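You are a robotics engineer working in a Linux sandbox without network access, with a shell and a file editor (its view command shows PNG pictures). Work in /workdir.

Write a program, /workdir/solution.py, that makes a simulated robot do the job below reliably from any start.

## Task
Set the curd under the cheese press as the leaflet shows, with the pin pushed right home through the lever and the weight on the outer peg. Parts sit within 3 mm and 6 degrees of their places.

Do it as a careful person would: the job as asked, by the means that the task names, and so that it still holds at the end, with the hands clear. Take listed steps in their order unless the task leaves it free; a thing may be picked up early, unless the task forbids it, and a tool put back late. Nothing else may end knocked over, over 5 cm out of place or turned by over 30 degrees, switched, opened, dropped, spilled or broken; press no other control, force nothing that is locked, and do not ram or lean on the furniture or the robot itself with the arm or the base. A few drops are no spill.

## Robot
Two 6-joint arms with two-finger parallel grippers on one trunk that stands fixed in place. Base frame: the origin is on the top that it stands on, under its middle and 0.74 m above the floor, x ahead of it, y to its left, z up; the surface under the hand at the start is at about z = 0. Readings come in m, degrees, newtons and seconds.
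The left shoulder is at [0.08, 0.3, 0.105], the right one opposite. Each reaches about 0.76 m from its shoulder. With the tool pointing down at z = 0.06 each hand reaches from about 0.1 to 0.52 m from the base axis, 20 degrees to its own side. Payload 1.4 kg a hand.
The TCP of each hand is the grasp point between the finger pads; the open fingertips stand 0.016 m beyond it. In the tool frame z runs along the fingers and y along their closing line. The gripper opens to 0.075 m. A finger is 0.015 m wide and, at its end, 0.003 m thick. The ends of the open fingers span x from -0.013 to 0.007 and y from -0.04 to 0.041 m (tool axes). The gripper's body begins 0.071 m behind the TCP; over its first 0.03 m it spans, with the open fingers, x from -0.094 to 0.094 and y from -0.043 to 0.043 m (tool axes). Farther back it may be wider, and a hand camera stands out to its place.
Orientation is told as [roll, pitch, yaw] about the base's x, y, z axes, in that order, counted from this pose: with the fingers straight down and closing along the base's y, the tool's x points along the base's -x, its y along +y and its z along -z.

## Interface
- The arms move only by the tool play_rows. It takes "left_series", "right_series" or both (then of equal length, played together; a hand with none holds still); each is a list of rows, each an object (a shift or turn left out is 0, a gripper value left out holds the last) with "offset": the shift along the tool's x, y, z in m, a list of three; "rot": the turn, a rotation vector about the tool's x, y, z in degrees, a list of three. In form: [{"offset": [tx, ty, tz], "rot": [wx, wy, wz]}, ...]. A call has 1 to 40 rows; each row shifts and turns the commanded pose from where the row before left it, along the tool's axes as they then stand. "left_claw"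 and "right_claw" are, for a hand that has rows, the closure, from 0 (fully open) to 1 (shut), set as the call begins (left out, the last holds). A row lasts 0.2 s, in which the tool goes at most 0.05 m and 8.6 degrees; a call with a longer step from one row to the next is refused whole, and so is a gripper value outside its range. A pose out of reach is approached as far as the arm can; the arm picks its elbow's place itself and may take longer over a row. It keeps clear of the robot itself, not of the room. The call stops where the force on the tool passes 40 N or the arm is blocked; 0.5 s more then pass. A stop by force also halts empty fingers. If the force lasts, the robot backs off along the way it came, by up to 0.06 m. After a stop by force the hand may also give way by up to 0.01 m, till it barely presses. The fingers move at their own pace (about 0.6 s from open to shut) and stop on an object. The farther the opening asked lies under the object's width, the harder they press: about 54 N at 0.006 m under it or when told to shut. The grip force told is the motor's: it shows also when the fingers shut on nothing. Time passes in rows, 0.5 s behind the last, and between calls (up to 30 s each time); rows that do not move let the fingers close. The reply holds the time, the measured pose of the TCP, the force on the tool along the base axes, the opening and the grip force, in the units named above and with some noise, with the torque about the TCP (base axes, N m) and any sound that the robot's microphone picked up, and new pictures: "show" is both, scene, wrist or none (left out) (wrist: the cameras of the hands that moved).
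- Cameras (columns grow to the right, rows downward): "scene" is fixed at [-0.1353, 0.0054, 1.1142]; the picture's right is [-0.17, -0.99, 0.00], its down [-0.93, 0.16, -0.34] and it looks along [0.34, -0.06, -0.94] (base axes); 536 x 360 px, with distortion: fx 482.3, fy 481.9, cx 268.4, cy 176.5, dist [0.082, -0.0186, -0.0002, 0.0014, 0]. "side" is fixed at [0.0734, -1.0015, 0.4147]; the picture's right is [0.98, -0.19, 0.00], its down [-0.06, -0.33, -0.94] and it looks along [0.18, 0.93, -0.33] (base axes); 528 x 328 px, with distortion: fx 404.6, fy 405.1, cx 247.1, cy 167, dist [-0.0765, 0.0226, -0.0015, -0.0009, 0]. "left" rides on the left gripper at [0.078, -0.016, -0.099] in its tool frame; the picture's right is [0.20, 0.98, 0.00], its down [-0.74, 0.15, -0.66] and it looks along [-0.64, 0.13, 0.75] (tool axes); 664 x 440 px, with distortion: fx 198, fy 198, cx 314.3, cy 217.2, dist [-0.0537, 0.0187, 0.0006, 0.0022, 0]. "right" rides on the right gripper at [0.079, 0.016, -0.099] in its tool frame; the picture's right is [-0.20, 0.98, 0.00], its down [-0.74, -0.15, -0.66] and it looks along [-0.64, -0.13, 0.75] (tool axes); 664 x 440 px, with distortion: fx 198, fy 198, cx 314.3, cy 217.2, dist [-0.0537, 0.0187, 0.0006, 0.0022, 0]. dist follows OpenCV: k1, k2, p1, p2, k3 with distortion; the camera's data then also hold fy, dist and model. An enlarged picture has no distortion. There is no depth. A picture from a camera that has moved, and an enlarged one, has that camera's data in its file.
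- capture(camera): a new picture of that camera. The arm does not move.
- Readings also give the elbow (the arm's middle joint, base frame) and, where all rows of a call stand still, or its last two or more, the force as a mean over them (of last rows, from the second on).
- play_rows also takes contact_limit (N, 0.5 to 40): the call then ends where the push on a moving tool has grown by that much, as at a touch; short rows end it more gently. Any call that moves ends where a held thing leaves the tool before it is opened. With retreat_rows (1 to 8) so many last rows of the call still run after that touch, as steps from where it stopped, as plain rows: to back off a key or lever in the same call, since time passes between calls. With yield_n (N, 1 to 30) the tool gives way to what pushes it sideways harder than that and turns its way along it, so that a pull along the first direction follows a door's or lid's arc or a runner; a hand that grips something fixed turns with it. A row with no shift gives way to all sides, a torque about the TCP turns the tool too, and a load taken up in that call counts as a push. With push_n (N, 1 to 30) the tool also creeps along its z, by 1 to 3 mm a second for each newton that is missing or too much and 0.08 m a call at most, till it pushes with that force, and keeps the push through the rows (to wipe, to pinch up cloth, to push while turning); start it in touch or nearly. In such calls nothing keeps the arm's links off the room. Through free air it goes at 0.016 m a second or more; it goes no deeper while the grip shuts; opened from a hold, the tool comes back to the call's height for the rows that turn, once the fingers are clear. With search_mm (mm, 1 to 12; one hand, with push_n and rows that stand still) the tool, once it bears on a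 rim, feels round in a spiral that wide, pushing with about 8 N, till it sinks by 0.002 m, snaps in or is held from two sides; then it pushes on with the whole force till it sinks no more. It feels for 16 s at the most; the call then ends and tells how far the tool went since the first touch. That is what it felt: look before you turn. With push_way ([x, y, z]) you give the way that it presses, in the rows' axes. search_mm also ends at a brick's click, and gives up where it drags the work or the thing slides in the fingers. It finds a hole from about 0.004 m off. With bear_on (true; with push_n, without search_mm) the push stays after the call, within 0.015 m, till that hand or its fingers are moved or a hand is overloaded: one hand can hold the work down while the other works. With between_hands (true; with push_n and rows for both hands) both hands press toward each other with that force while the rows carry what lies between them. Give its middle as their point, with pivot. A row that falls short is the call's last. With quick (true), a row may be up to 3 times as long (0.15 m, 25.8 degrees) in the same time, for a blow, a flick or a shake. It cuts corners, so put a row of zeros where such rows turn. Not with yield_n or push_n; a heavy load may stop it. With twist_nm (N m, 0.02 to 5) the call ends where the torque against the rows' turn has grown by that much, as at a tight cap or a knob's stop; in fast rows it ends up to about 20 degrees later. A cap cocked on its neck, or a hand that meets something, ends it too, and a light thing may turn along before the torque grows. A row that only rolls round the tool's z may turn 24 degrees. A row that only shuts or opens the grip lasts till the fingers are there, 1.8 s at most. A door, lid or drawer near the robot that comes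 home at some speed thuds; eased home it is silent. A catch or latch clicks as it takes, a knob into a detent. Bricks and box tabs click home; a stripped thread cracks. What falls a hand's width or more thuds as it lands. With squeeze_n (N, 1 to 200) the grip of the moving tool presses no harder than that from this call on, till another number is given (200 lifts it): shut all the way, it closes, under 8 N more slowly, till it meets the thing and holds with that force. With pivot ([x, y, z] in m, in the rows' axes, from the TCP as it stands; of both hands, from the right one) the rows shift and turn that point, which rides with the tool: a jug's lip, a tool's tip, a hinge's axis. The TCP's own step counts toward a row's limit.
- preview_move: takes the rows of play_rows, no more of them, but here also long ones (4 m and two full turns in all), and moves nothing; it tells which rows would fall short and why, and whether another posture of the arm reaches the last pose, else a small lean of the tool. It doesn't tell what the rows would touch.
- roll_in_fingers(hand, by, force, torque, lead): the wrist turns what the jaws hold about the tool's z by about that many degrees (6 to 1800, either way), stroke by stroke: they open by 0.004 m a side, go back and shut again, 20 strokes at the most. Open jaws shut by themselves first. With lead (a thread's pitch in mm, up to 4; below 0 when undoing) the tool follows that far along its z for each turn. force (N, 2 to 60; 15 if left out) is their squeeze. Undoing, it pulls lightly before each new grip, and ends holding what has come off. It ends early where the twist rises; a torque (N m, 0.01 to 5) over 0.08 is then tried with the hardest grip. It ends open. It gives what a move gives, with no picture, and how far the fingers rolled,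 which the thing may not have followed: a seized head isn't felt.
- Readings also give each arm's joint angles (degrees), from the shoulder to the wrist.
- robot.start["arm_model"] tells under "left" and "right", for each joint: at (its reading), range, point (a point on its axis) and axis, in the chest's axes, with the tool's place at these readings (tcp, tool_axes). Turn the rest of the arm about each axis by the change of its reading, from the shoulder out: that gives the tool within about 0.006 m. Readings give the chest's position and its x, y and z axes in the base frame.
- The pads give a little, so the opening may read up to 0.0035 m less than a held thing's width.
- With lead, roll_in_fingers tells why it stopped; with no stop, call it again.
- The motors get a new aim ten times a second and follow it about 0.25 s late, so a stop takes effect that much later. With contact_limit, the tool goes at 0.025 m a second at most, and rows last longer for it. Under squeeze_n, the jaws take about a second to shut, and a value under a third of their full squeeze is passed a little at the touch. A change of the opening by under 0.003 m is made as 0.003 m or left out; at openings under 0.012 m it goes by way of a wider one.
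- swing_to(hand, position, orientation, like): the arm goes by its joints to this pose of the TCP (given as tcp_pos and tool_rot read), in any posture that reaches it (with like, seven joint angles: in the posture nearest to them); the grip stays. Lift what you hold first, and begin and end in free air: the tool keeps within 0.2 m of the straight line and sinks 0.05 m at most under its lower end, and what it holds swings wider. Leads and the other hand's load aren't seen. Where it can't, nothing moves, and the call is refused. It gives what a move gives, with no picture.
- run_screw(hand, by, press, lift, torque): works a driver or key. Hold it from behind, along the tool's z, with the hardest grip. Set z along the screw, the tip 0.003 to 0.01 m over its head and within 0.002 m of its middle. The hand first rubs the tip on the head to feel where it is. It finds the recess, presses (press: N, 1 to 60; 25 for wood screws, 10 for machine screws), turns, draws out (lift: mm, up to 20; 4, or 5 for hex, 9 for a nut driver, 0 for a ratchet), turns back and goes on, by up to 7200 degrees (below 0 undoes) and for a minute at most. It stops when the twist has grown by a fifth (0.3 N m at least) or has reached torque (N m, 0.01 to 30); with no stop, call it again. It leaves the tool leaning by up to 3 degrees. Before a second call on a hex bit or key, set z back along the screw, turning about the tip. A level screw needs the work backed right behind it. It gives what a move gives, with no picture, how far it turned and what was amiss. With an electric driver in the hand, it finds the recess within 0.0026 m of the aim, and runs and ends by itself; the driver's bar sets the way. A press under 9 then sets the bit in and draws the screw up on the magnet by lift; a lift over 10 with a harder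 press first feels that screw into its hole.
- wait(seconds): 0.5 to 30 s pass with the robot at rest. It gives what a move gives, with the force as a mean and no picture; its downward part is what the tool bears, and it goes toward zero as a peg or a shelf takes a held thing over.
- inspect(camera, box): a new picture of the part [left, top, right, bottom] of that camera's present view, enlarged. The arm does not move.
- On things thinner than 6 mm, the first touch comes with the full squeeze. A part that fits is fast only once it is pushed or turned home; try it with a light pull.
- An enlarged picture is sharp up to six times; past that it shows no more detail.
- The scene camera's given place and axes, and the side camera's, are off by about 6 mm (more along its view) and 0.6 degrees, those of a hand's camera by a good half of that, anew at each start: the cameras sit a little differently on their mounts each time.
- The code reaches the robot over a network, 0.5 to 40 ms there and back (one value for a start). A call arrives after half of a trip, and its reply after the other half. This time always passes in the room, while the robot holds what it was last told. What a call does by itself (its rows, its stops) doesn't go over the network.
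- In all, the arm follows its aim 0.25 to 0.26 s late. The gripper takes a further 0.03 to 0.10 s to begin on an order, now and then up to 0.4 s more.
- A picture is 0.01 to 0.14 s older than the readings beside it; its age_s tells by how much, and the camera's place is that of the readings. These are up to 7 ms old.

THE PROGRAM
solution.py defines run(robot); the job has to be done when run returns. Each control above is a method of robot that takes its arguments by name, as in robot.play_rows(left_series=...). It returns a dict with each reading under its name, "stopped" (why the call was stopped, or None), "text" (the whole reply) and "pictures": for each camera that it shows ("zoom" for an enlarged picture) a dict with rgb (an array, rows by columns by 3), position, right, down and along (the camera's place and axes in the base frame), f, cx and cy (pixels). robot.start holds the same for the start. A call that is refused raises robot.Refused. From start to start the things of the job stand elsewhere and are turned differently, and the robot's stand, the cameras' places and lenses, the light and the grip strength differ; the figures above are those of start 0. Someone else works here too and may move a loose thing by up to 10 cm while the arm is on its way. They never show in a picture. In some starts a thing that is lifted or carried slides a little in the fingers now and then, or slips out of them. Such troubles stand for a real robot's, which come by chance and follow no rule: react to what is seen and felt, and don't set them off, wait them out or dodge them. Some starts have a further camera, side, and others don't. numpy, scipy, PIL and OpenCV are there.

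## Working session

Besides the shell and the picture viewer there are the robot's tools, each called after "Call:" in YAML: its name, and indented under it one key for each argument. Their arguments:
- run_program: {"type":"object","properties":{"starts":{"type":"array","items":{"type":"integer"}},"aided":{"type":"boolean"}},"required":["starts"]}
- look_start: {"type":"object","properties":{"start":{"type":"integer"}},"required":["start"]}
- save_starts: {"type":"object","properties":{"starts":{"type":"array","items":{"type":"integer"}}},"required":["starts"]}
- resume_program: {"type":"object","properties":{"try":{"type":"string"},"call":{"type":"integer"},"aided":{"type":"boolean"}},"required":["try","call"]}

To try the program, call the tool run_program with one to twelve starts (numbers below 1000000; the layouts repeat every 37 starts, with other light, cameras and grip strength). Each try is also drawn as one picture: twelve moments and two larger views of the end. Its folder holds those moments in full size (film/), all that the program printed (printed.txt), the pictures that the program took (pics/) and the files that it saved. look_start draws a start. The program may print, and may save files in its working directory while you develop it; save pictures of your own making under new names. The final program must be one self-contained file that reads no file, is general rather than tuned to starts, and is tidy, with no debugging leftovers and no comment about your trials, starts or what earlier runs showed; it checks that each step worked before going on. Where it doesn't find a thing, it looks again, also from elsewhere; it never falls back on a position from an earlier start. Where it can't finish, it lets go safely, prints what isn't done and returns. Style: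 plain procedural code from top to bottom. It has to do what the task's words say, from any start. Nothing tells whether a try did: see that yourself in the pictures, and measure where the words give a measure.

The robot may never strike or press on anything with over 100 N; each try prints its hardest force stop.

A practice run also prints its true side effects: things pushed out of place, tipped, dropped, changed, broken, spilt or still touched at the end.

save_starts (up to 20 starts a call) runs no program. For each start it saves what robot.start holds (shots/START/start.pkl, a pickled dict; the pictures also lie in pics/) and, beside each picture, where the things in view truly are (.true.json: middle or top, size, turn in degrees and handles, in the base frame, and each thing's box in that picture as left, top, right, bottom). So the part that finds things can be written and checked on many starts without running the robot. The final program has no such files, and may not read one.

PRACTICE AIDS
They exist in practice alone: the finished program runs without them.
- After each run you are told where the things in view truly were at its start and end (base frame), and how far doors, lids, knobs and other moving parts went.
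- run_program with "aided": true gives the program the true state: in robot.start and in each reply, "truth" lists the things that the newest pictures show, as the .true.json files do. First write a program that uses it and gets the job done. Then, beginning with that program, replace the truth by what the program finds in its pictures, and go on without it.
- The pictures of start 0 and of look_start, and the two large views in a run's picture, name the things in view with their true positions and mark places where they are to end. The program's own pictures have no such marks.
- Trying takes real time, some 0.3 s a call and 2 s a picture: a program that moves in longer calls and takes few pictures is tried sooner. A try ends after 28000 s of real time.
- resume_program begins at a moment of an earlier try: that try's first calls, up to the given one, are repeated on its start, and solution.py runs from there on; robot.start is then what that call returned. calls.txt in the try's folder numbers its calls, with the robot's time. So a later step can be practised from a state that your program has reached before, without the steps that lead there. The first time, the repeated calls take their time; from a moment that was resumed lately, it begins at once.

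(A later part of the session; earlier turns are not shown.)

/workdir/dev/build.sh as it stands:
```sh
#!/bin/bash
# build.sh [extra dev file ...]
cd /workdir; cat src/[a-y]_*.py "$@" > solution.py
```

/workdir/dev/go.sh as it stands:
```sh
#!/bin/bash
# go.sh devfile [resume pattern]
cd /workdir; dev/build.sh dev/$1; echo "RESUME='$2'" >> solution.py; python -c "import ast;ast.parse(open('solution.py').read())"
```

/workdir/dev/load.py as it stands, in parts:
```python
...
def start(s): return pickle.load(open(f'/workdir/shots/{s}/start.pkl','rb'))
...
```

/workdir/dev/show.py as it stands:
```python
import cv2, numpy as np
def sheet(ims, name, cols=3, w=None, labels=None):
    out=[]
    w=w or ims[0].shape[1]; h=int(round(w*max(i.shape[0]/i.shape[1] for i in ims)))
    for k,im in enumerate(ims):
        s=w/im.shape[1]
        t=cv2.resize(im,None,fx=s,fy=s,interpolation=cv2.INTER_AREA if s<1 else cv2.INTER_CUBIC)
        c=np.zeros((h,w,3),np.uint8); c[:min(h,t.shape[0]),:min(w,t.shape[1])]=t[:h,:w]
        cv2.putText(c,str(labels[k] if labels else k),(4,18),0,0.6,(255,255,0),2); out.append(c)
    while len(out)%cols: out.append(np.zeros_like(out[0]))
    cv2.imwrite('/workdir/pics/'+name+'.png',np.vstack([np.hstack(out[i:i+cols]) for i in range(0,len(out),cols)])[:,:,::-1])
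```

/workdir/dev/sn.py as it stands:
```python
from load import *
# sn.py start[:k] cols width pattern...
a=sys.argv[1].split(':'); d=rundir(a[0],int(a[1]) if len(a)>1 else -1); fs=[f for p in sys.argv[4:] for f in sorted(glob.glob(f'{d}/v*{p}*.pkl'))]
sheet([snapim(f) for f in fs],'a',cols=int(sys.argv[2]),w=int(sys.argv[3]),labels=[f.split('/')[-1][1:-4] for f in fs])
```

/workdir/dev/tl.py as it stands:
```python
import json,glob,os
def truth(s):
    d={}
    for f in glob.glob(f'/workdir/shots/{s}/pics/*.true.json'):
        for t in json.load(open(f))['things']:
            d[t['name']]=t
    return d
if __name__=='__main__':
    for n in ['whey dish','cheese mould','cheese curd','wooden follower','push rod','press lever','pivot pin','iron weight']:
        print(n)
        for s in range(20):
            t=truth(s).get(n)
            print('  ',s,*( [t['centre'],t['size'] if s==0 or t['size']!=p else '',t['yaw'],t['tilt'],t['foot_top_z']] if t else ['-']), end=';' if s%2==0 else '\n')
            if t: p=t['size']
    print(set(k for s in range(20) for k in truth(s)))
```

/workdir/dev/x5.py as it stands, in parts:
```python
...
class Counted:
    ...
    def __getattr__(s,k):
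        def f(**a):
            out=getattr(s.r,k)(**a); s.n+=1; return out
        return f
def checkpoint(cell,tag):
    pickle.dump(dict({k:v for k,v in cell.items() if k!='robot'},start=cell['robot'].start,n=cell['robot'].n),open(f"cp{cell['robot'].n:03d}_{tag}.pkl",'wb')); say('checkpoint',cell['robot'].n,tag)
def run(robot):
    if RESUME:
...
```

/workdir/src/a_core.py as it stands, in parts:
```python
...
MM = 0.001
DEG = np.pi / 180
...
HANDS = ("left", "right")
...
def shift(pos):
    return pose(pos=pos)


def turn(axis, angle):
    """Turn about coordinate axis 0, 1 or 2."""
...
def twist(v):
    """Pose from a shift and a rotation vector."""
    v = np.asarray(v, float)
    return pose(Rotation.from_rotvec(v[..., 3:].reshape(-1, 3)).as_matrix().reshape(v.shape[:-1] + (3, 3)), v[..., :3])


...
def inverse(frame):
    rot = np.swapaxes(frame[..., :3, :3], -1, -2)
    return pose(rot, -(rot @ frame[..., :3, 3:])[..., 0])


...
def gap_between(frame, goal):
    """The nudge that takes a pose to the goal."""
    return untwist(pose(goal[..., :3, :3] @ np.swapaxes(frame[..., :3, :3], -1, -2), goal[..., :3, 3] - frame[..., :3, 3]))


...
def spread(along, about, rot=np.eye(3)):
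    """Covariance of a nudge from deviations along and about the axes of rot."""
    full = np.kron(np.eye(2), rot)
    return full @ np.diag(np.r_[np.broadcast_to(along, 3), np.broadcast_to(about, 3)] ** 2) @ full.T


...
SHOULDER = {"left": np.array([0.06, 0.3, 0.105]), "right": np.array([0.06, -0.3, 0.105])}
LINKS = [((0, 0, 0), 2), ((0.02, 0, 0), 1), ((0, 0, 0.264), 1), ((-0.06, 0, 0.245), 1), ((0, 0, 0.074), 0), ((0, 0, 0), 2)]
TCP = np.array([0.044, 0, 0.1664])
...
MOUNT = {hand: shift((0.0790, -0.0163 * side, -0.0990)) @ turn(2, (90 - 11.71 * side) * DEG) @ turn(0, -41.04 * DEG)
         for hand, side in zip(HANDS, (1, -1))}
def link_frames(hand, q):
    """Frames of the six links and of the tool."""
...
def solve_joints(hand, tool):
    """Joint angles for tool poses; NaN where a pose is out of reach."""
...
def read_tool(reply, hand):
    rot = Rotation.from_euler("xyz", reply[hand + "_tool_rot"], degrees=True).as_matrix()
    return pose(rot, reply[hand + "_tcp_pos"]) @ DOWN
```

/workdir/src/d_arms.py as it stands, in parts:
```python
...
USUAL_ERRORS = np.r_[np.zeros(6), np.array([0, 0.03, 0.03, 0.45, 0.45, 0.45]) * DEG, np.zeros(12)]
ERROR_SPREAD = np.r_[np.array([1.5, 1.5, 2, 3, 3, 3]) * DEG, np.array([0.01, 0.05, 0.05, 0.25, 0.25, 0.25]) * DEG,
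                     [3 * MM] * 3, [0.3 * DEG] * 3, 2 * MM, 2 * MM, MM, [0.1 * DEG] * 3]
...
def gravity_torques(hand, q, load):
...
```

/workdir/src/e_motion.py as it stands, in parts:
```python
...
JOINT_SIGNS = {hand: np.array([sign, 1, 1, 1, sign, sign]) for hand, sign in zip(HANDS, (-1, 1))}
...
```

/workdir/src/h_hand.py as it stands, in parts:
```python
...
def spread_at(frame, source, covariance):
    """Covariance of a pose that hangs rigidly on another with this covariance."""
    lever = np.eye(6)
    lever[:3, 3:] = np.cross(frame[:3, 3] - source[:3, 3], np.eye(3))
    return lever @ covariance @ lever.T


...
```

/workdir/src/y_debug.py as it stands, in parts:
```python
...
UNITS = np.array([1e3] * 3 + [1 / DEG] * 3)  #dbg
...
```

```bash
cd /workdir && cat > dev/lg.sh <<'E'
#!/bin/bash
d=$(ls -d /workdir/runs/*_start$1 | tail -1); grep -v "^\[v\|misfit\|^calibrate" $d/log.txt | cut -c1-200 | tail -${2:-60}
E
chmod +x dev/lg.sh; dev/lg.sh 9
```

```text
feet [-9.5  9.2 -0.   0.   0.   0.5] 0.73
survey {'leaflet': 0.88, 'cheeses': 0.68, 'dish': 0.82, 'curd': 0.9, 'lever': 0.67, 'follower': 0.87, 'pin': 0.52, 'slate': 0.97, 'weight': 0.95, 'mould': 0.72, 'pin rest': 0.76, 'rod rest': 0.83, 'le
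===== dish
errors [-0.24 -0.15  0.4  -0.91 -0.83  3.6   0.    0.02  0.04  0.38  0.29  0.45 -0.31 -0.63  9.8   0.05 -0.18 -0.11 -2.38 -3.5   0.87  0.04 -0.15 -0.  ]
checkpoint 34 take_dish
plan dish left 5.64 [-12.  23. 100.  49.   2.  -3.]
look dish 0.81 [-1.1  0.8 -0.5  0.5 -0.5  0. ] [395.9 170.1  10.1]
plan dish left 5.65 [-13.  22. 100.  48.   1.  -1.]
settle [-0.38 -0.1   0.26 -0.04 -0.05  0.1 ] 4
feel [ 1.6 -0.  -2.8 -0.1 -0.1  0.2] [ 0.  -0.6  1.6] None
closed dish 0.0043 [ 1.4 -0.3 -1.5 -0.1 -0.3  0.1]
grip dish 0.6 [1.1 1.3 0.2 0.7 1.1 0.1] 0.0043
checkpoint 45 put_dish
seat 2.83
press 0.79 [-1.7 -0.5  0.  -0.1  0.1 -0.2]
grip dish 0.6 [-0.1  0.1  0.6  0.  -0.3  0. ] 0.0043
settle [-0.36  0.27  0.49  0.13 -0.09  0.01] 4
feel [ 0.9 -0.  -2.2  0.2  0.1  0.1] [ 1.3 -0.3  0.3] None
press 0.74 [-0.5 -0.1  0.3 -0.1  0.  -0.2]
on press dish 0.64 [-0.5 -0.2  0.1 -0.   0.4 -0. ] [ 0.2 -0.5 20.1 -0.4 -0.  -0. ]
===== mould
errors [-0.24 -0.13  0.15  3.68 -0.54 -1.2  -0.    0.05  0.03  0.38  0.55  0.45 -1.59 -1.03  4.33  0.22  0.09  0.11 14.32 -1.55 -2.28  0.01 -0.22 -0.  ]
checkpoint 80 take_mould
plan mould right 5.09 [80. 46. 61. 28.  4.  5.]
look mould 0.73 [ 4.6  1.7  0.2  0.6 -0.3  0. ] [188.3 280.1  34.9]
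plan mould right 4.68 [82. 49. 55. 33. 14. 18.]
settle [ 12.04  20.65 -43.24  -1.62   1.67 -20.13] 4
feel [ 23.3  40.1 -70.1  -1.6   1.7 -20.1] [-0.1 -0.7  1.5] None
```

```bash
cd /workdir && python - <<'E'
p='dev/x5.py'; s=open(p).read()
s=s.replace("out=getattr(s.r,k)(**a); s.n+=1; return out","""out=getattr(s.r,k)(**a); s.n+=1
            with open('texts.txt','a') as g: print(s.n,k,{x:(len(y) if x.endswith('series') else y) for x,y in a.items()},'\\n   ',[l for l in out['text'].split('\\n') if not l.startswith(('left_','right_','chest','t:'))],file=g)
            return out""")
open(p,'w').write(s)
E
dev/go.sh x5.py '013_start9/cp080*'; tail -3 runs/013_start9/calls.txt
```

```text
87 167.5 s play_rows
88 168.2 s play_rows
89 168.9 s play_rows
```

Call:
resume_program:
  try: "013_start9"
  call: 80

```text
start 9: the program crashed; ended at 169 s after 9 calls; force stops 0; side effects: none; picture: runs/014_start9/film.png
truly, at the start (base frame, m): whey dish middle [0.396, 0.17, 0.011], turned 93.0 degrees; cheese mould middle [0.184, 0.279, 0.035], turned -178.0 degrees; cheese curd middle [0.104, 0.079, 0.024], turned -152.0 degrees; wooden follower middle [0.03, -0.167, 0.018], turned -53.0 degrees; push rod middle [0.139, -0.096, 0.022], turned 160.0 degrees; press lever middle [0.442, -0.062, 0.021], turned -87.0 degrees; pivot pin middle [0.332, -0.103, 0.01], turned 147.0 degrees; iron weight middle [0.32, -0.293, 0.023], turned -57.0 degrees; lever rest middle [0.402, -0.179, 0.007], turned -92.0 degrees; pin rest middle [0.3, -0.175, 0.014], turned -90.0 degrees; ripening cheese middle [0.6, -0.315, 0.034], turned -90.0 degrees; rod rest middle [0.205, -0.265, 0.01], turned -90.0 degrees; curd slate middle [0.225, 0.395, 0.004], turned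 -90.0 degrees; ripening cheese middle [0.6, -0.39, 0.034], turned -90.0 degrees; ripening slats middle [0.6, -0.39, 0.007], turned -90.0 degrees; ripening cheese middle [0.6, -0.465, 0.034], turned -90.0 degrees
truly, at the end (base frame, m): whey dish middle [0.25, 0.066, 0.031], turned -13.0 degrees; cheese mould middle [0.184, 0.279, 0.035], turned -178.0 degrees; cheese curd middle [0.104, 0.079, 0.024], turned -152.0 degrees; wooden follower middle [0.03, -0.167, 0.018], turned -53.0 degrees; push rod middle [0.139, -0.096, 0.022], turned 160.0 degrees; press lever middle [0.442, -0.062, 0.021], turned -87.0 degrees; pivot pin middle [0.332, -0.103, 0.01], turned 147.0 degrees; iron weight middle [0.32, -0.293, 0.023], turned -57.0 degrees; curd slate middle [0.225, 0.395, 0.004], turned -90.0 degrees
Traceback (most recent call last):
  File "solution.py", line 1508, in run
    take(cell,arm,name,None)
    ~~~~^^^^^^^^^^^^^^^^^^^^
  File "solution.py", line 1410, in take
    raise Trouble(f"the fingers met something on their way to the {name}")
<run_path>.Trouble: the fingers met something on their way to the mould
```

```bash
cd /workdir && cut -c1-600 runs/014_start9/texts.txt; cd dev;  python sn.py 9:-2 4 450 cal
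```

```text
81 play_rows {'right_series': 14} 
    ['right hand out of reach, approached as far as the arm can: row 13 (row 13: the arm would meet the other arm; short by 0.012 m and 2.0 degrees)', "right joints allow a turn about the tool's z of: [120.0, -120.0]"]
82 inspect {'camera': 'right', 'box': [178, 40, 421, 201]} 
    ['2.60 times; it has an f, cx and cy of its own']
83 play_rows {'right_series': 2, 'squeeze_n': 30, 'right_claw': 0.026666666666666727} 
    ["right joints allow a turn about the tool's z of: [120.0, -120.0]"]
84 play_rows {'right_series': 6} 
    ['right hand out of reach, approached as far as the arm can: row 1 (row 1: the arm would meet the other arm; short by 0.008 m and 3.0 degrees)', "right joints allow a turn about the tool's z of: [120.0, -120.0]"]
85 play_rows {'right_series': 6} 
    ['right hand out of reach, approached as far as the arm can: row 1 (row 1: the arm would meet the other arm; short by 0.008 m and 3.0 degrees)', "right joints allow a turn about the tool's z of: [120.0, -120.0]"]
86 play_rows {'right_series': 6} 
    ['right hand out of reach, approached as far as the arm can: row 1 (row 1: the arm would meet the other arm; short by 0.008 m and 3.0 degrees)', "right joints allow a turn about the tool's z of: [120.0, -120.0]"]
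87 play_rows {'right_series': 6} 
    ['right hand out of reach, approached as far as the arm can: row 1 (row 1: the arm would meet the other arm; short by 0.008 m and 3.0 degrees)', "right joints allow a turn about the tool's z of: [120.0, -120.0]"]
88 play_rows {'right_series': 6} 
    ['right hand out of reach, approached as far as the arm can: row 1 (row 1: the arm would meet the other arm; short by 0.008 m and 3.0 degrees)', "right joints allow a turn about the tool's z of: [120.0, -120.0]"]
89 play_rows {'right_series': 17, 'contact_limit': 14} 
    ['right hand out of reach, approached as far as the arm can: row 1 (row 1: the arm would meet the other arm; short by 0.004 m and 1.0 degrees)', "right joints allow a turn about the tool's z of: [120.0, -120.0]"]
```

View /workdir/runs/014_start9/film.png

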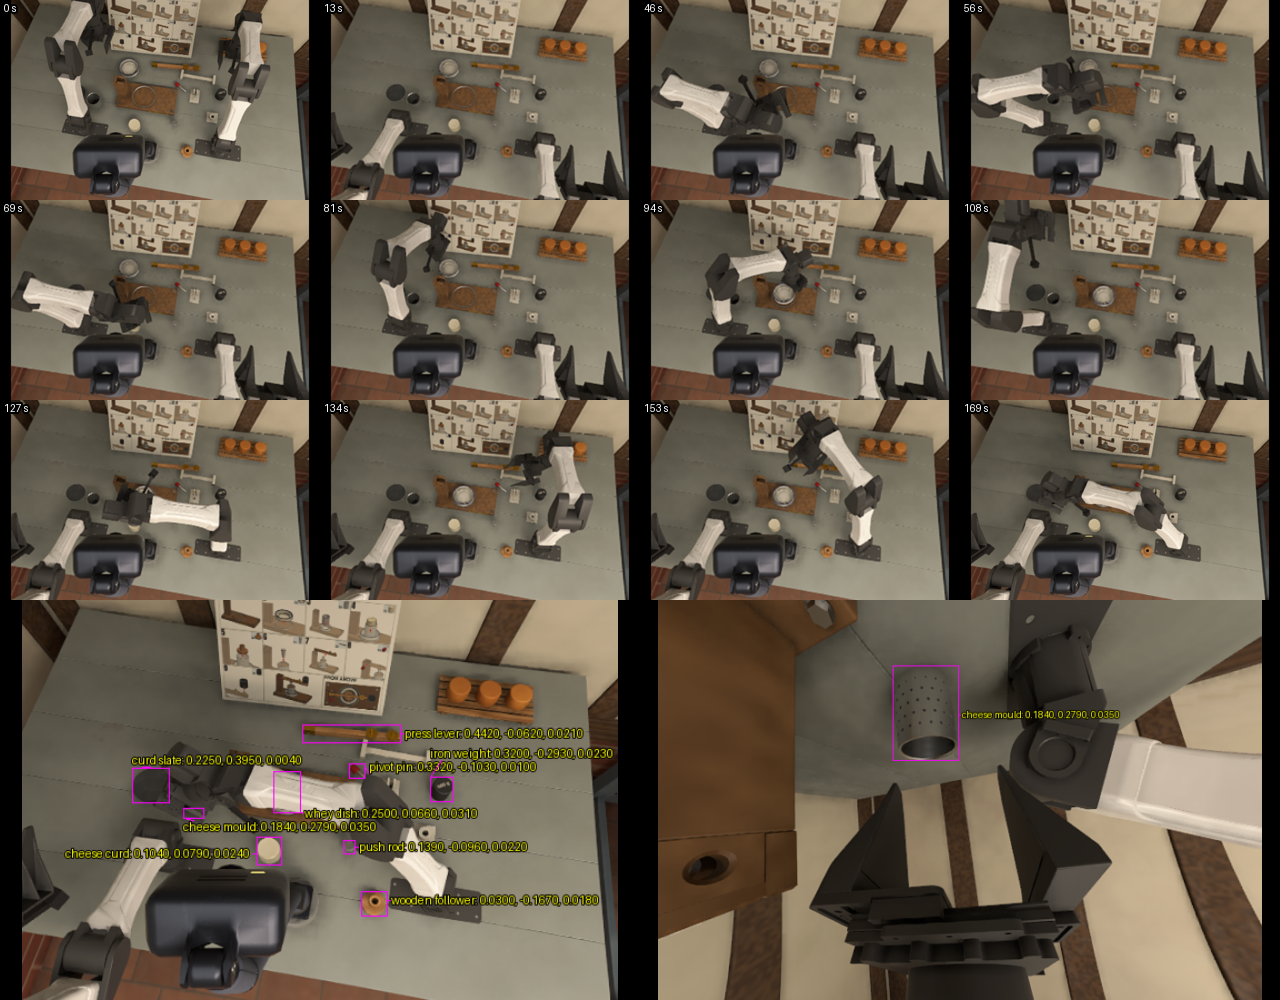

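```bash
cd /workdir && grep "calib\|misfit\|errors" runs/013_start9/log.txt | cut -c1-200; grep "errors" runs/011_start8/log.txt; cat dev/err2.py | head -60
```

```text
calibrate left [-67. -12.  98.  63. -13.  10.] [-11.9   6.9  -2.1  -0.3   3.6   1.8] 0.6
  misfit [0.5]
calibrate left [-97. -21. 112.  69. -41.  59.] [ 0.4 -3.6  8.8 -2.7 -1.1  0.2] 0.81
  misfit [5.2 3.1]
calibrate left [-78.   7.  95.  70. -45. -53.] [-7.7  0.7  1.8 -0.6 -1.1  0.6] 0.83
  misfit [16.6  2.1  3.2]
calibrate left [-71. -19. 100.  79.  -3.  83.] [-0.7  1.8 -1.  -0.2 -0.   0.1] 0.82
  misfit [17.8  0.8  3.2  2.7]
calibrate left [-39.  -3.  81.  78.  14.  19.] [-2.6  0.4 -0.7 -0.1 -0.   0.1] 0.79
  misfit [20.4  1.8  1.5  2.5  1.9]
calibrate left [-54. -18. 100.  67.  -3. -61.] [-0.7  0.9 -1.2 -0.1 -0.1  0. ] 0.86
  misfit [21.   1.5  1.1  3.3  1.2  1.5]
calibrate left [-82. -25. 122.  51. -29. -27.] [-0.8  0.2  0.2 -0.   0.1  0.1] 0.8
  misfit [21.3  1.2  1.   3.2  1.1  1.6  1.7]
calibrate left [-88. -24. 124.  57. -18.  65.] [-1.   0.   0.1  0.5 -0.  -0.2] 0.83
  misfit [21.2  0.8  1.2  3.7  1.1  1.5  1.8  2.4]
calibrate left [-52. -14.  90.  78.  -1.  52.] [ 0.1  1.8 -0.2  0.   0.   0.1] 0.75
  misfit [21.6  1.5  1.2  2.9  1.2  1.6  1.6  2.6  3.4]
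errors [-0.24 -0.15  0.4  -0.91 -0.83  3.6   0.    0.02  0.04  0.38  0.29  0.45 -0.31 -0.63  9.8   0.05 -0.18 -0.11 -2.38 -3.5   0.87  0.04 -0.15 -0.  ]
calibrate right [ 47. -23. 109.  58.  -4.   2.] [ 2.3 19.8 19.6  2.7 -2.2 -1. ] 0.81
  misfit [0.3]
calibrate right [ 34. -19. 144.  -4. -42.  73.] [ 1.4 -9.7 -0.6 -1.5 -0.7 -0.7] 0.74
  misfit [1.2 4.9]
calibrate right [ 95.  13.  71.  80.  38. -80.] [-2.4  4.8  0.8 -0.1 -0.1 -0.6] 0.83
  misfit [1.  5.5 1.8]
calibrate right [  8.  -2. 102.  77. -40.  64.] [-2.3 -1.6 -3.8  0.  -0.1 -0.4] 0.72
  misfit [1.8 6.7 1.9 3.4]
calibrate right [93.  6. 90. 74. 41. 30.] [ 0.2  0.4  0.2 -0.4  0.2 -0.1] 0.75
  misfit [1.5 7.1 1.7 3.5 1.5]
calibrate right [ 40.  20.  81.  74. -38. -53.] [-1.6 -0.3 -2.5  0.1  0.1 -0.2] 0.78
  misfit [2.3 7.  2.3 2.8 2.2 2.5]
calibrate right [ 88. -21. 122.  49.  15. -80.] [ 0.1  1.8  1.3  0.2 -0.2 -0.1] 0.65
  misfit [2.7 7.3 2.1 3.1 2.1 2.2 1.8]
calibrate right [43. 18. 65. 79. -8. 73.] [ 0.9  0.   1.   0.8  0.4 -0.1] 0.8
  misfit [3.  6.8 2.3 2.8 1.7 2.5 2.4 5.3]
calibrate right [ 53. -21. 121.  42. -26. -73.] [-1.2  0.6 -0.6 -0.  -0.   0.4] 0.73
  misfit [2.7 6.9 2.5 3.  1.6 2.7 2.6 5.8 3.8]
errors [-0.24 -0.13  0.15  3.68 -0.54 -1.2  -0.    0.05  0.03  0.38  0.55  0.45 -1.59 -1.03  4.33  0.22  0.09  0.11 14.32 -1.55 -2.28  0.01 -0.22 -0.  ]
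errors [ 0.16 -0.17 -0.1  -0.81  0.98  3.28  0.    0.04  0.03  0.44  0.61  0.45 -0.54 -2.59 -4.32  0.04 -0.09 -0.02 -2.73 -0.15 -0.02  0.17 -0.23  0.  ]
errors [ 0.22  0.15 -0.53  2.05  2.01 -1.31  0.    0.01  0.03  0.29  0.46  0.45 -0.33  2.55 -1.18  0.31  0.24  0.2   4.2   1.69 -0.47 -0.09 -0.1   0.  ]
from vis import *
from mot import *
from scipy.optimize import least_squares
np.set_printoptions(precision=2,suppress=True,linewidth=170)
st,log=pickle.load(open('../runs/005_start8/log.pkl','rb'))
par,TP,V=pickle.load(open('ba1.pkl','rb'))
def grav(h,q):
    F=frames(h,q); ax=[2,1,1,1,0,2]
    ms=[(1,(0,0,0.132),1.47),(2,(-0.054,0,0.122),0.98),(3,(0,0,0.05),0.46),(4,(0,0,0),0.35),(5,(0,0,0.07),0.7)]
    t=np.zeros(6)
    for j in range(6):
        for k,p,m in ms:
            if k>=j: t[j]+=np.cross(app(F[k],p)-F[j][:3,3],[0,0,-9.81*m])@F[j][:3,ax[j]]
    return t
D=[]
for k,T,Rd,q in V:
    h=log[k][0]
    if h=='scene': continue
    qq=ik(h,Rd@inv(mount(h))); qp=joints(log[k-1][2],h) if log[k-1][0]==h else qq
    D.append((h,qq,T,grav(h,qq),np.sign(qq-qp),joints(log[k][2],h)))
print('q from camera vs joints',np.degrees(np.std([d[1]-d[5] for d in D],0)))
for mode in ['off','off+mnt','off+mnt+sag','off+mnt+sag+lash','off+mnt+sag+lash+gain','off+mnt+sag+base']:
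    def res(x,full=False):
        R=[]
        for h,q,T,g,s,_ in D:
            y=x[3+(h=='right')*36:]
            qq=q+y[:6]+('sag' in mode)*y[12:18]*g+('lash' in mode)*y[18:24]*s+('gain' in mode)*y[24:30]*(q-[0,0,1.5,1.3,0,0])
            A=fk(h,qq); M=mount(h)@twist(y[6:12]*('mnt' in mode))
            if 'base' in mode: A=pose(None,BASE[h])@twist(y[30:36])@pose(None,-BASE[h])@A
            B=pose(None,(0.3,0,0))@pose(rz(x[2]),(x[0],x[1],0))@pose(None,(-0.3,0,0))@T@inv(M)
            E=inv(A)@B; R.append(np.r_[E[:3,3]*1000,np.degrees(rvec(E[:3,:3]))*3])
        R=np.array(R)
        if full: return R/[1,1,1,3,3,3]
        pr=np.r_[[0.02]*3,np.tile(np.r_[[0.06]*6,[0.003]*3,[0.006]*3,[0.01]*6,[0.005]*6,[0.02]*6,[0.003]*3,[0.01]*3],2)]
        return np.r_[R.ravel()/0.4,x/pr]
    x=least_squares(res,np.zeros(75),loss='soft_l1').x
    print(mode,'rms',res(x,True).std(0),'max',abs(res(x,True)).max(0),'world',x[:2]*1000,np.degrees(x[2]).round(2))
    if mode in('off+mnt','off+mnt+sag+lash'):
      for y in (x[3:39],x[39:]): print('   off',np.degrees(y[:6]),'mnt',y[6:9]*1000,np.degrees(y[9:12]),'sag',np.degrees(y[12:18]),'lash',np.degrees(y[18:24]))
print(np.mean([d[3] for d in D],0),np.std([d[3] for d in D],0))
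```

View /workdir/pics/a.png

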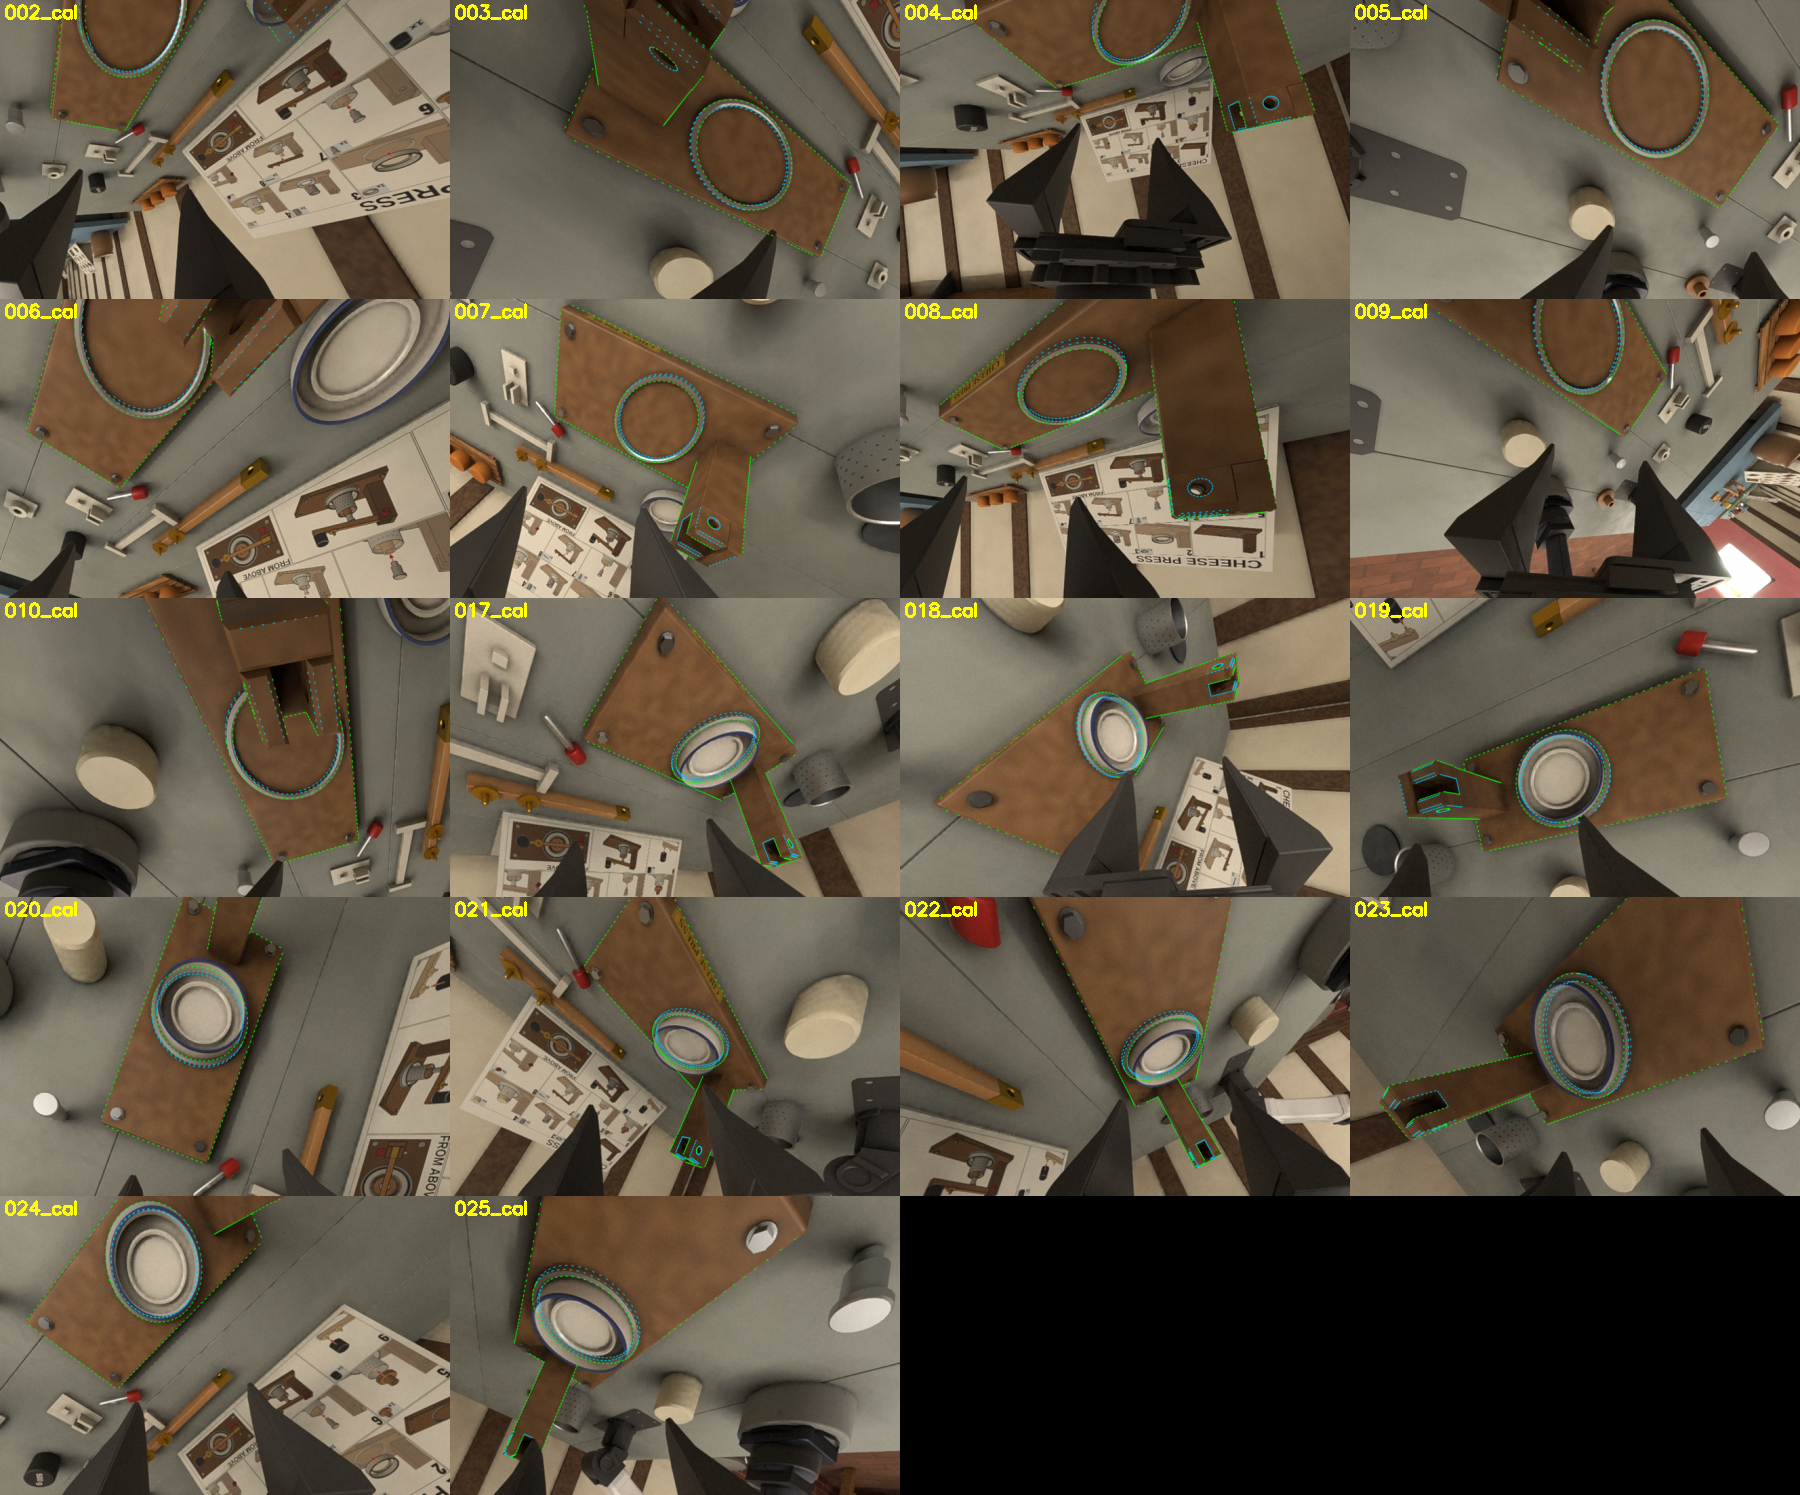

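```bash
cd /workdir/dev && cat > t_err3.py <<'E'
from load import *
for s in (8,9,3):
    st=start(s)
    for h in HANDS:
        rough=np.radians(np.delete(st[h+"_joint angles"],2)-(0,0,0,0,90,0))*JOINT_SIGNS[h]
        print(s,h,gap_between(link_frames(h,rough)[-1],read_tool(st,h))*UNITS)
def sights(run,h):
    if run=='012':
        out=[]
        for f in sorted(glob.glob('/workdir/runs/012_start9/v*cal*')):
            d=pickle.load(open(f,'rb'))
            if (d['q'][0]<0)==(h=='left'): out.append((d['q'],inverse(d['at'])@d['things']['press'],np.linalg.inv(np.linalg.cholesky(spread_at(d['things']['press'],d['at'],spread(0.5*MM,0.1*DEG))+spread(0.3*MM,0.15*DEG)))))
        return out
    c=pickle.load(open(glob.glob({'011':'/workdir/runs/011*/cell.pkl','013':'/workdir/runs/013*/cp080*'}[run])[0],'rb')); return c['arms'][h]['sightings']
for name,S,P,h in [('9 right',sights('013','right')+sights('012','right'),(0.25,0.065),'right'),('9 left',sights('013','left')[1:]+sights('012','left')[2:],(0.25,0.065),'left'),('8 right',sights('011','right'),(0.3,0.015),'right'),('8 left',sights('011','left'),(0.3,0.015),'left')]:
    press=shift((*P,0))@turn(2,-np.pi/2); q,seen,W=[np.array(c) for c in zip(*S)]
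    g=gravity_torques(h,q,0)
    for mode in ['foot','links','wristpos','foot+links','twists']:
        sp=np.r_[ERROR_SPREAD[:18],[(10 if 'foot' in mode else 1)*MM]*3,[0.1*DEG]*3,np.array([[(5*MM if ('links' in mode or mode=='twists' or (mode=='wristpos' and j>=3)) else 1e-7)]*3+[1.5*DEG if mode=='twists' else 1e-7]*3 for j in range(6)]).ravel()]
        def res(x):
            e=np.r_[USUAL_ERRORS,np.zeros(36)]+x*sp; qq=q+e[:6]+e[6:12]*g
            F=shift(SHOULDER[h])@twist(e[18:24])
            for j,(o,a) in enumerate(LINKS): F=F@shift(o)@turn(a,qq[:,j])@twist(e[24+6*j:30+6*j])
            return np.r_[(W@gap_between(press,F@shift(TCP)@MOUNT[h]@twist(e[12:18])@seen)[...,None]).ravel(),x]
        r=least_squares(res,np.zeros(60),loss='soft_l1',f_scale=2); e=np.r_[USUAL_ERRORS,np.zeros(36)]+r.x*sp
        print(name,mode,'cost %.1f'%r.cost,'off',np.degrees(e[:6]),'sag',np.degrees(e[6:12]),'mnt',e[12:18]*UNITS,'foot',e[18:24]*UNITS)
        if mode!='foot': print('      ',(e[24:].reshape(6,6)*UNITS)[:,:6 if mode=='twists' else 3].round(1).tolist())
E
python t_err3.py
```

```text
8 left [-0.1   0.23  0.23  0.   -0.    0.1 ]
8 right [ 0.01 -0.33 -0.13 -0.   -0.   -0.  ]
9 left [ 0.09 -0.15  0.46  0.   -0.1   0.  ]
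9 right [-0.06 -0.16  0.19  0.1  -0.   -0.1 ]
3 left [-0.18  0.16  0.16  0.   -0.    0.  ]
3 right [-0.21 -0.33  0.17 -0.   -0.   -0.  ]
9 right foot cost 128.4 off [-0.   -0.29 -0.37  4.29 -0.57 -0.97] sag [-0.    0.05  0.02  0.31  0.39  0.45] mnt [-1.78 -0.29  3.76  0.25  0.07  0.1 ] foot [14.96 -1.58 -6.32 -0.06 -0.31 -0.  ]
9 right links cost 146.1 off [-0.08 -0.04 -0.07  3.61 -0.33 -1.11] sag [-0.    0.05  0.03  0.41  0.34  0.45] mnt [-0.55  0.14  0.66  0.21  0.14  0.12] foot [14.88 -1.13 -0.16  0.01 -0.1  -0.  ]
       [[-0.6, -0.1, -4.4], [-0.0, -0.1, 0.0], [-2.1, -0.1, -0.1], [0.9, -0.1, 1.1], [0.9, 2.1, 1.1], [-1.2, -1.8, 1.1]]
9 right wristpos cost 148.9 off [-0.1  -0.27 -0.12  3.7  -0.32 -1.13] sag [0.   0.07 0.03 0.61 0.37 0.45] mnt [-0.57  0.14  0.66  0.21  0.15  0.13] foot [14.92 -1.05 -1.4   0.01 -0.09 -0.  ]
       [[0.0, -0.0, -0.0], [-0.0, 0.0, -0.0], [-0.0, -0.0, 0.0], [1.2, -0.5, 2.8], [1.2, 2.2, 1.1], [-1.2, -1.9, 1.1]]
9 right foot+links cost 119.0 off [ 0.03 -0.01 -0.09  3.65 -0.3  -1.01] sag [-0.    0.04  0.03  0.37  0.32  0.45] mnt [-0.58  0.12  0.66  0.2   0.14  0.12] foot [15.72 -1.76 -3.91  0.01 -0.12  0.  ]
       [[-0.8, -0.1, -1.0], [0.1, -0.1, 0.1], [-2.2, -0.1, 0.0], [0.9, -0.1, 1.0], [0.9, 2.3, 1.2], [-1.1, -1.9, 1.2]]
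9 right twists cost 135.6 off [ 0.05 -0.05 -0.02  2.87 -0.14 -0.82] sag [-0.    0.05  0.02  0.33  0.36  0.45] mnt [-0.57  0.17  0.77  0.03  0.01  0.01] foot [14.53 -0.83 -0.17 -0.03 -0.12  0.  ]
       [[-0.6, -0.4, -4.8, 0.2, 0.1, 0.1], [-0.1, -0.4, -0.4, -0.2, -0.0, -0.2], [-1.8, -0.4, 0.2, -0.1, -0.0, 0.2], [1.0, -0.4, -0.6, 0.0, 0.7, 0.2], [1.0, 1.9, 1.3, -0.0, 0.1, -0.2], [-1.4, -1.9, 1.3, -0.2, 0.2, -0.2]]
9 left foot cost 49.1 off [-0.11 -0.34  0.94 -1.26 -0.77  3.72] sag [-0.    0.03  0.02  0.47  0.37  0.45] mnt [-0.39 -0.65  9.85  0.03 -0.19 -0.11] foot [-3.57 -3.95  2.28  0.05 -0.16 -0.  ]
9 left links cost 49.1 off [-0.23  0.14 -0.04 -0.53 -0.81  3.62] sag [ 0.   -0.    0.02  0.33  0.44  0.45] mnt [-0.04  0.36  1.95  0.04 -0.17 -0.1 ] foot [-1.23 -2.78 -0.    0.04 -0.17 -0.  ]
       [[-1.5, -0.5, 0.0], [0.4, -0.5, -2.3], [0.0, -0.5, 1.2], [0.3, -0.5, -2.0], [0.3, -0.3, 3.4], [-4.5, 0.7, 3.4]]
9 left wristpos cost 50.4 off [-0.23  0.23 -0.14 -0.54 -0.79  3.62] sag [-0.    0.    0.02  0.33  0.44  0.45] mnt [-0.02  0.33  1.96  0.03 -0.16 -0.1 ] foot [-1.82 -2.74  0.15  0.05 -0.18 -0.  ]
       [[-0.0, 0.0, 0.0], [-0.0, 0.0, -0.0], [0.0, -0.0, 0.0], [0.6, -1.2, -0.0], [0.6, -0.7, 3.5], [-4.4, 0.8, 3.5]]
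9 left foot+links cost 43.2 off [-0.1   0.23  0.18 -0.87 -0.82  3.77] sag [ 0.   -0.    0.01  0.38  0.41  0.45] mnt [-0.04  0.47  1.87  0.04 -0.18 -0.11] foot [-2.67 -4.86  1.13  0.02 -0.09 -0.  ]
       [[-2.6, -0.1, 0.3], [0.3, -0.1, 0.2], [0.5, -0.1, 1.2], [1.0, -0.1, 0.8], [1.0, -0.2, 3.0], [-4.6, 0.7, 3.0]]
9 left twists cost 39.6 off [ 0.25  0.01 -0.01 -0.06  0.03  2.4 ] sag [-0.   -0.02  0.03  0.28  0.44  0.45] mnt [-0.01  0.34  1.77  0.04 -0.02  0.01] foot [-1.26 -1.53 -0.02  0.02 -0.07  0.  ]
       [[-0.4, 0.4, -0.4, 0.6, 0.0, 0.3], [0.0, 0.4, -3.2, 0.7, 0.0, -0.0], [-0.2, 0.4, 1.0, 0.5, -0.0, -0.5], [-0.7, 0.4, -1.8, -0.0, -0.0, 0.1], [-0.7, -0.1, 3.1, 0.0, -0.3, 0.6], [-4.0, 0.7, 3.1, 0.1, -0.1, 0.6]]
8 right foot cost 16.3 off [ 0.36 -0.03 -0.47  2.15  2.01 -1.29] sag [0.   0.02 0.02 0.26 0.41 0.45] mnt [-0.34  3.19 -1.76  0.31  0.24  0.2 ] foot [ 5.77  1.48 -1.49 -0.09 -0.11  0.  ]
8 right links cost 21.8 off [ 0.24 -0.32 -0.02  1.89  1.99 -1.39] sag [-0.    0.02  0.04  0.28  0.4   0.45] mnt [-0.06  0.37 -0.03  0.31  0.23  0.18] foot [ 3.53  0.43 -0.05 -0.07 -0.08  0.  ]
       [[1.7, 0.0, -1.2], [-0.7, 0.0, 0.9], [-1.2, 0.0, -0.2], [-0.9, 0.0, 0.4], [-0.9, -0.4, -0.7], [-0.7, -0.3, -0.7]]
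8 right wristpos cost 22.4 off [ 0.27 -0.15 -0.36  2.07  2.   -1.36] sag [-0.    0.01  0.04  0.33  0.39  0.45] mnt [-0.08  0.43 -0.07  0.31  0.23  0.18] foot [ 4.2   0.66 -0.14 -0.07 -0.08  0.  ]
       [[0.0, 0.0, -0.0], [-0.0, 0.0, 0.0], [-0.0, -0.0, 0.0], [-0.8, 0.1, 1.0], [-0.8, -0.2, -0.9], [-0.7, -0.4, -0.9]]
8 right foot+links cost 14.8 off [ 0.37 -0.18 -0.1   1.82  2.01 -1.27] sag [-0.    0.02  0.04  0.32  0.34  0.45] mnt [-0.11  0.66 -0.24  0.29  0.25  0.2 ] foot [ 6.41  1.85 -0.66 -0.08 -0.12  0.  ]
       [[-1.0, 0.0, -0.2], [-0.3, 0.0, -0.2], [-1.2, 0.0, -0.4], [-0.6, 0.0, 1.5], [-0.6, -0.0, -1.7], [-0.9, -0.5, -1.7]]
8 right twists cost 15.4 off [ 0.19 -0.16  0.12  1.45  1.31 -1.  ] sag [0.   0.02 0.03 0.27 0.41 0.45] mnt [-0.11  0.26  0.13  0.01  0.01  0.  ] foot [ 2.87  0.29 -0.02  0.   -0.09  0.  ]
       [[2.1, -0.4, -0.7, -0.4, -0.1, 0.2], [-0.6, -0.4, 0.9, 0.1, -0.2, -0.2], [-0.7, -0.4, 0.0, -0.2, 0.1, 0.2], [-1.4, -0.4, 0.2, 0.4, 0.4, 0.2], [-1.4, -0.5, -0.2, 0.3, 0.2, -0.2], [-0.7, -0.5, -0.2, -0.3, 0.2, -0.2]]
8 left foot cost 36.5 off [ 0.31 -0.15 -0.09 -0.85  0.98  3.32] sag [0.   0.04 0.03 0.45 0.6  0.45] mnt [-0.56 -2.66 -4.24  0.05 -0.09 -0.02] foot [-3.43 -1.06  0.19  0.16 -0.21  0.  ]
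8 left links cost 37.8 off [ 0.23 -0.14 -0.29 -0.59  0.89  3.29] sag [0.   0.04 0.03 0.41 0.63 0.45] mnt [-0.13 -0.8  -1.03  0.02 -0.09 -0.03] foot [-2.02 -0.6  -0.04  0.14 -0.2   0.  ]
       [[-0.9, -0.2, -0.8], [0.0, -0.2, 0.6], [-0.1, -0.2, 0.3], [-0.2, -0.2, 1.0], [-0.2, -0.5, -0.7], [3.6, -1.1, -0.7]]
8 left wristpos cost 38.0 off [ 0.22 -0.23 -0.18 -0.7   0.89  3.28] sag [-0.    0.05  0.03  0.48  0.63  0.45] mnt [-0.14 -0.79 -1.02  0.02 -0.09 -0.03] foot [-2.15 -0.67 -0.18  0.14 -0.2   0.  ]
       [[-0.0, 0.0, -0.0], [0.0, -0.0, 0.0], [-0.0, -0.0, -0.0], [-0.0, -0.6, 0.4], [-0.0, -0.5, -0.7], [3.5, -1.1, -0.7]]
8 left foot+links cost 35.1 off [ 0.33 -0.11 -0.21 -0.71  0.92  3.38] sag [-0.    0.04  0.03  0.41  0.59  0.45] mnt [-0.15 -0.82 -0.99  0.03 -0.09 -0.03] foot [-3.2  -0.75 -0.4   0.13 -0.17  0.  ]
       [[-0.4, -0.1, -0.1], [0.0, -0.1, 0.3], [0.1, -0.1, 0.3], [-0.2, -0.1, 0.0], [-0.2, -0.3, -0.6], [3.5, -1.1, -0.6]]
8 left twists cost 29.5 off [-0.08 -0.1  -0.18 -0.33  0.7   2.41] sag [-0.    0.03  0.03  0.36  0.59  0.45] mnt [-0.09 -0.75 -1.02 -0.02 -0.02  0.02] foot [-2.57 -0.87 -0.07  0.1  -0.06 -0.  ]
       [[-1.6, 1.1, -1.6, 0.6, -0.0, -0.1], [-0.0, 1.1, 0.9, 0.0, -0.1, 0.1], [-0.1, 1.1, 0.4, 0.0, -0.1, -0.3], [-0.8, 1.1, 1.6, 0.0, -0.1, -0.6], [-0.8, -1.4, -0.8, 0.2, -0.1, 0.6], [3.5, -0.9, -0.7, 0.1, -0.0, 0.6]]
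```

```bash
cd /workdir/dev && python - <<'E'
s=open('t_err3.py').read()
s=s[:s.index("    g=gravity_torques")].replace("for s in (8,9,3):","for s in ():")+'''    for mode in ['after','before','before+lash']:
        sp=np.r_[np.array([.4,.4,.4,3,3,3])*DEG,ERROR_SPREAD[6:12],3*MM,3*MM,6*MM,[0.3*DEG]*3,10*MM,10*MM,4*MM,[0.1*DEG]*3]
        read=link_frames(h,q)[-1]
        def res(x):
            e=USUAL_ERRORS+x*sp; foot=shift(SHOULDER[h])@twist(e[18:24])@shift(-SHOULDER[h])
            qq=q if mode=='after' else solve_joints(h,foot@read)
            F=link_frames(h,qq+e[:6]+e[6:12]*gravity_torques(h,qq,0))[-1]
            if mode=='after': F=foot@F
            return np.r_[(W@gap_between(press,F@MOUNT[h]@twist(e[12:18])@seen)[...,None]).ravel(),x]
        r=least_squares(res,np.zeros(24),loss='soft_l1',f_scale=2); e=USUAL_ERRORS+r.x*sp
        print(name,mode,'cost %.1f'%r.cost,'off',np.degrees(e[:6]),'sag',np.degrees(e[6:12]),'mnt',e[12:18]*UNITS,'foot',e[18:24]*UNITS)
        print('     ',np.linalg.norm(r.fun[:-24].reshape(-1,6),axis=1).round(1), 'sd mnt',(np.sqrt(np.diag(np.linalg.inv(r.jac.T@r.jac)))*sp)[12:15]*1000)
'''
s=s.replace("['after','before','before+lash']","['after','before']")
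open('t_err4.py','w').write(s)
E
python t_err4.py
```

```text
9 right after cost 129.1 off [-0.   -0.24 -0.21  4.2  -0.57 -0.97] sag [-0.    0.04  0.    0.32  0.42  0.45] mnt [-1.78 -0.43  3.91  0.25  0.07  0.1 ] foot [14.88 -1.75 -5.78 -0.05 -0.31 -0.  ]
      [ 2.9  7.4  1.5  2.4  1.1  1.9  3.   4.9  4.5  3.5 20.   2.1  1.3  2.2  2.   2.6  2.1  2.2] sd mnt [0.68 0.51 0.49]
9 right before cost 125.1 off [ 0.03 -0.3  -0.17  4.17 -0.4  -0.99] sag [0.   0.05 0.01 0.35 0.33 0.45] mnt [-1.9  -0.54  3.9   0.26  0.08  0.11] foot [15.3  -1.83 -5.6  -0.04 -0.35  0.  ]
      [ 3.   6.7  1.4  2.5  1.2  1.9  2.4  4.5  4.2  3.5 20.   2.2  1.4  2.2  1.9  2.7  2.1  2. ] sd mnt [0.69 0.5  0.49]
9 left after cost 47.8 off [-0.14 -0.15  0.38 -0.97 -0.75  3.67] sag [0.   0.02 0.05 0.4  0.35 0.45] mnt [-0.35 -0.85 10.05  0.03 -0.18 -0.1 ] foot [-3.54 -3.42  1.36  0.06 -0.19 -0.01]
      [1.9 1.4 2.5 1.5 1.3 1.1 2.9 2.9 2.1 1.3 8.6 1.5 2.  2.  0.7] sd mnt [0.67 0.55 0.56]
9 left before cost 47.7 off [-0.14 -0.14  0.39 -0.97 -0.75  3.67] sag [0.   0.02 0.05 0.4  0.35 0.45] mnt [-0.35 -0.83 10.02  0.03 -0.18 -0.1 ] foot [-3.54 -3.4   1.39  0.06 -0.18 -0.01]
      [2.  1.4 2.5 1.4 1.3 1.1 2.9 2.9 2.  1.3 8.6 1.5 2.  2.  0.7] sd mnt [0.67 0.55 0.56]
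8 right after cost 16.9 off [ 0.32 -0.06 -0.28  2.09  2.01 -1.31] sag [-0.    0.02  0.    0.27  0.42  0.45] mnt [-0.32  3.26 -1.82  0.3   0.24  0.2 ] foot [ 5.8   1.68 -1.3  -0.09 -0.11  0.02]
      [2.8 1.1 0.7 1.1 1.8 2.  1.6 2.1 1.7] sd mnt [0.75 0.65 0.6 ]
8 right before cost 16.1 off [ 0.36 -0.04 -0.27  2.05  2.04 -1.28] sag [0.   0.02 0.   0.28 0.41 0.45] mnt [-0.35  3.06 -1.69  0.29  0.23  0.2 ] foot [ 5.89  1.48 -1.   -0.07 -0.13  0.02]
      [2.8 0.9 0.5 1.2 1.7 1.8 1.7 2.  1.6] sd mnt [0.75 0.62 0.58]
8 left after cost 36.2 off [ 0.28 -0.14 -0.06 -0.86  0.97  3.31] sag [0.   0.04 0.03 0.44 0.59 0.45] mnt [-0.55 -2.62 -4.34  0.04 -0.09 -0.02] foot [-3.32 -1.06  0.17  0.16 -0.22  0.02]
      [1.8 1.7 2.1 1.2 4.3 3.4 2.3 2.9 4.4] sd mnt [0.71 0.56 0.62]
8 left before cost 36.1 off [ 0.28 -0.14 -0.06 -0.86  0.96  3.32] sag [-0.    0.04  0.03  0.44  0.59  0.45] mnt [-0.55 -2.66 -4.31  0.04 -0.09 -0.02] foot [-3.31 -1.03  0.2   0.15 -0.22  0.02]
      [1.8 1.6 2.2 1.2 4.3 3.4 2.3 2.9 4.4] sd mnt [0.71 0.56 0.62]
```

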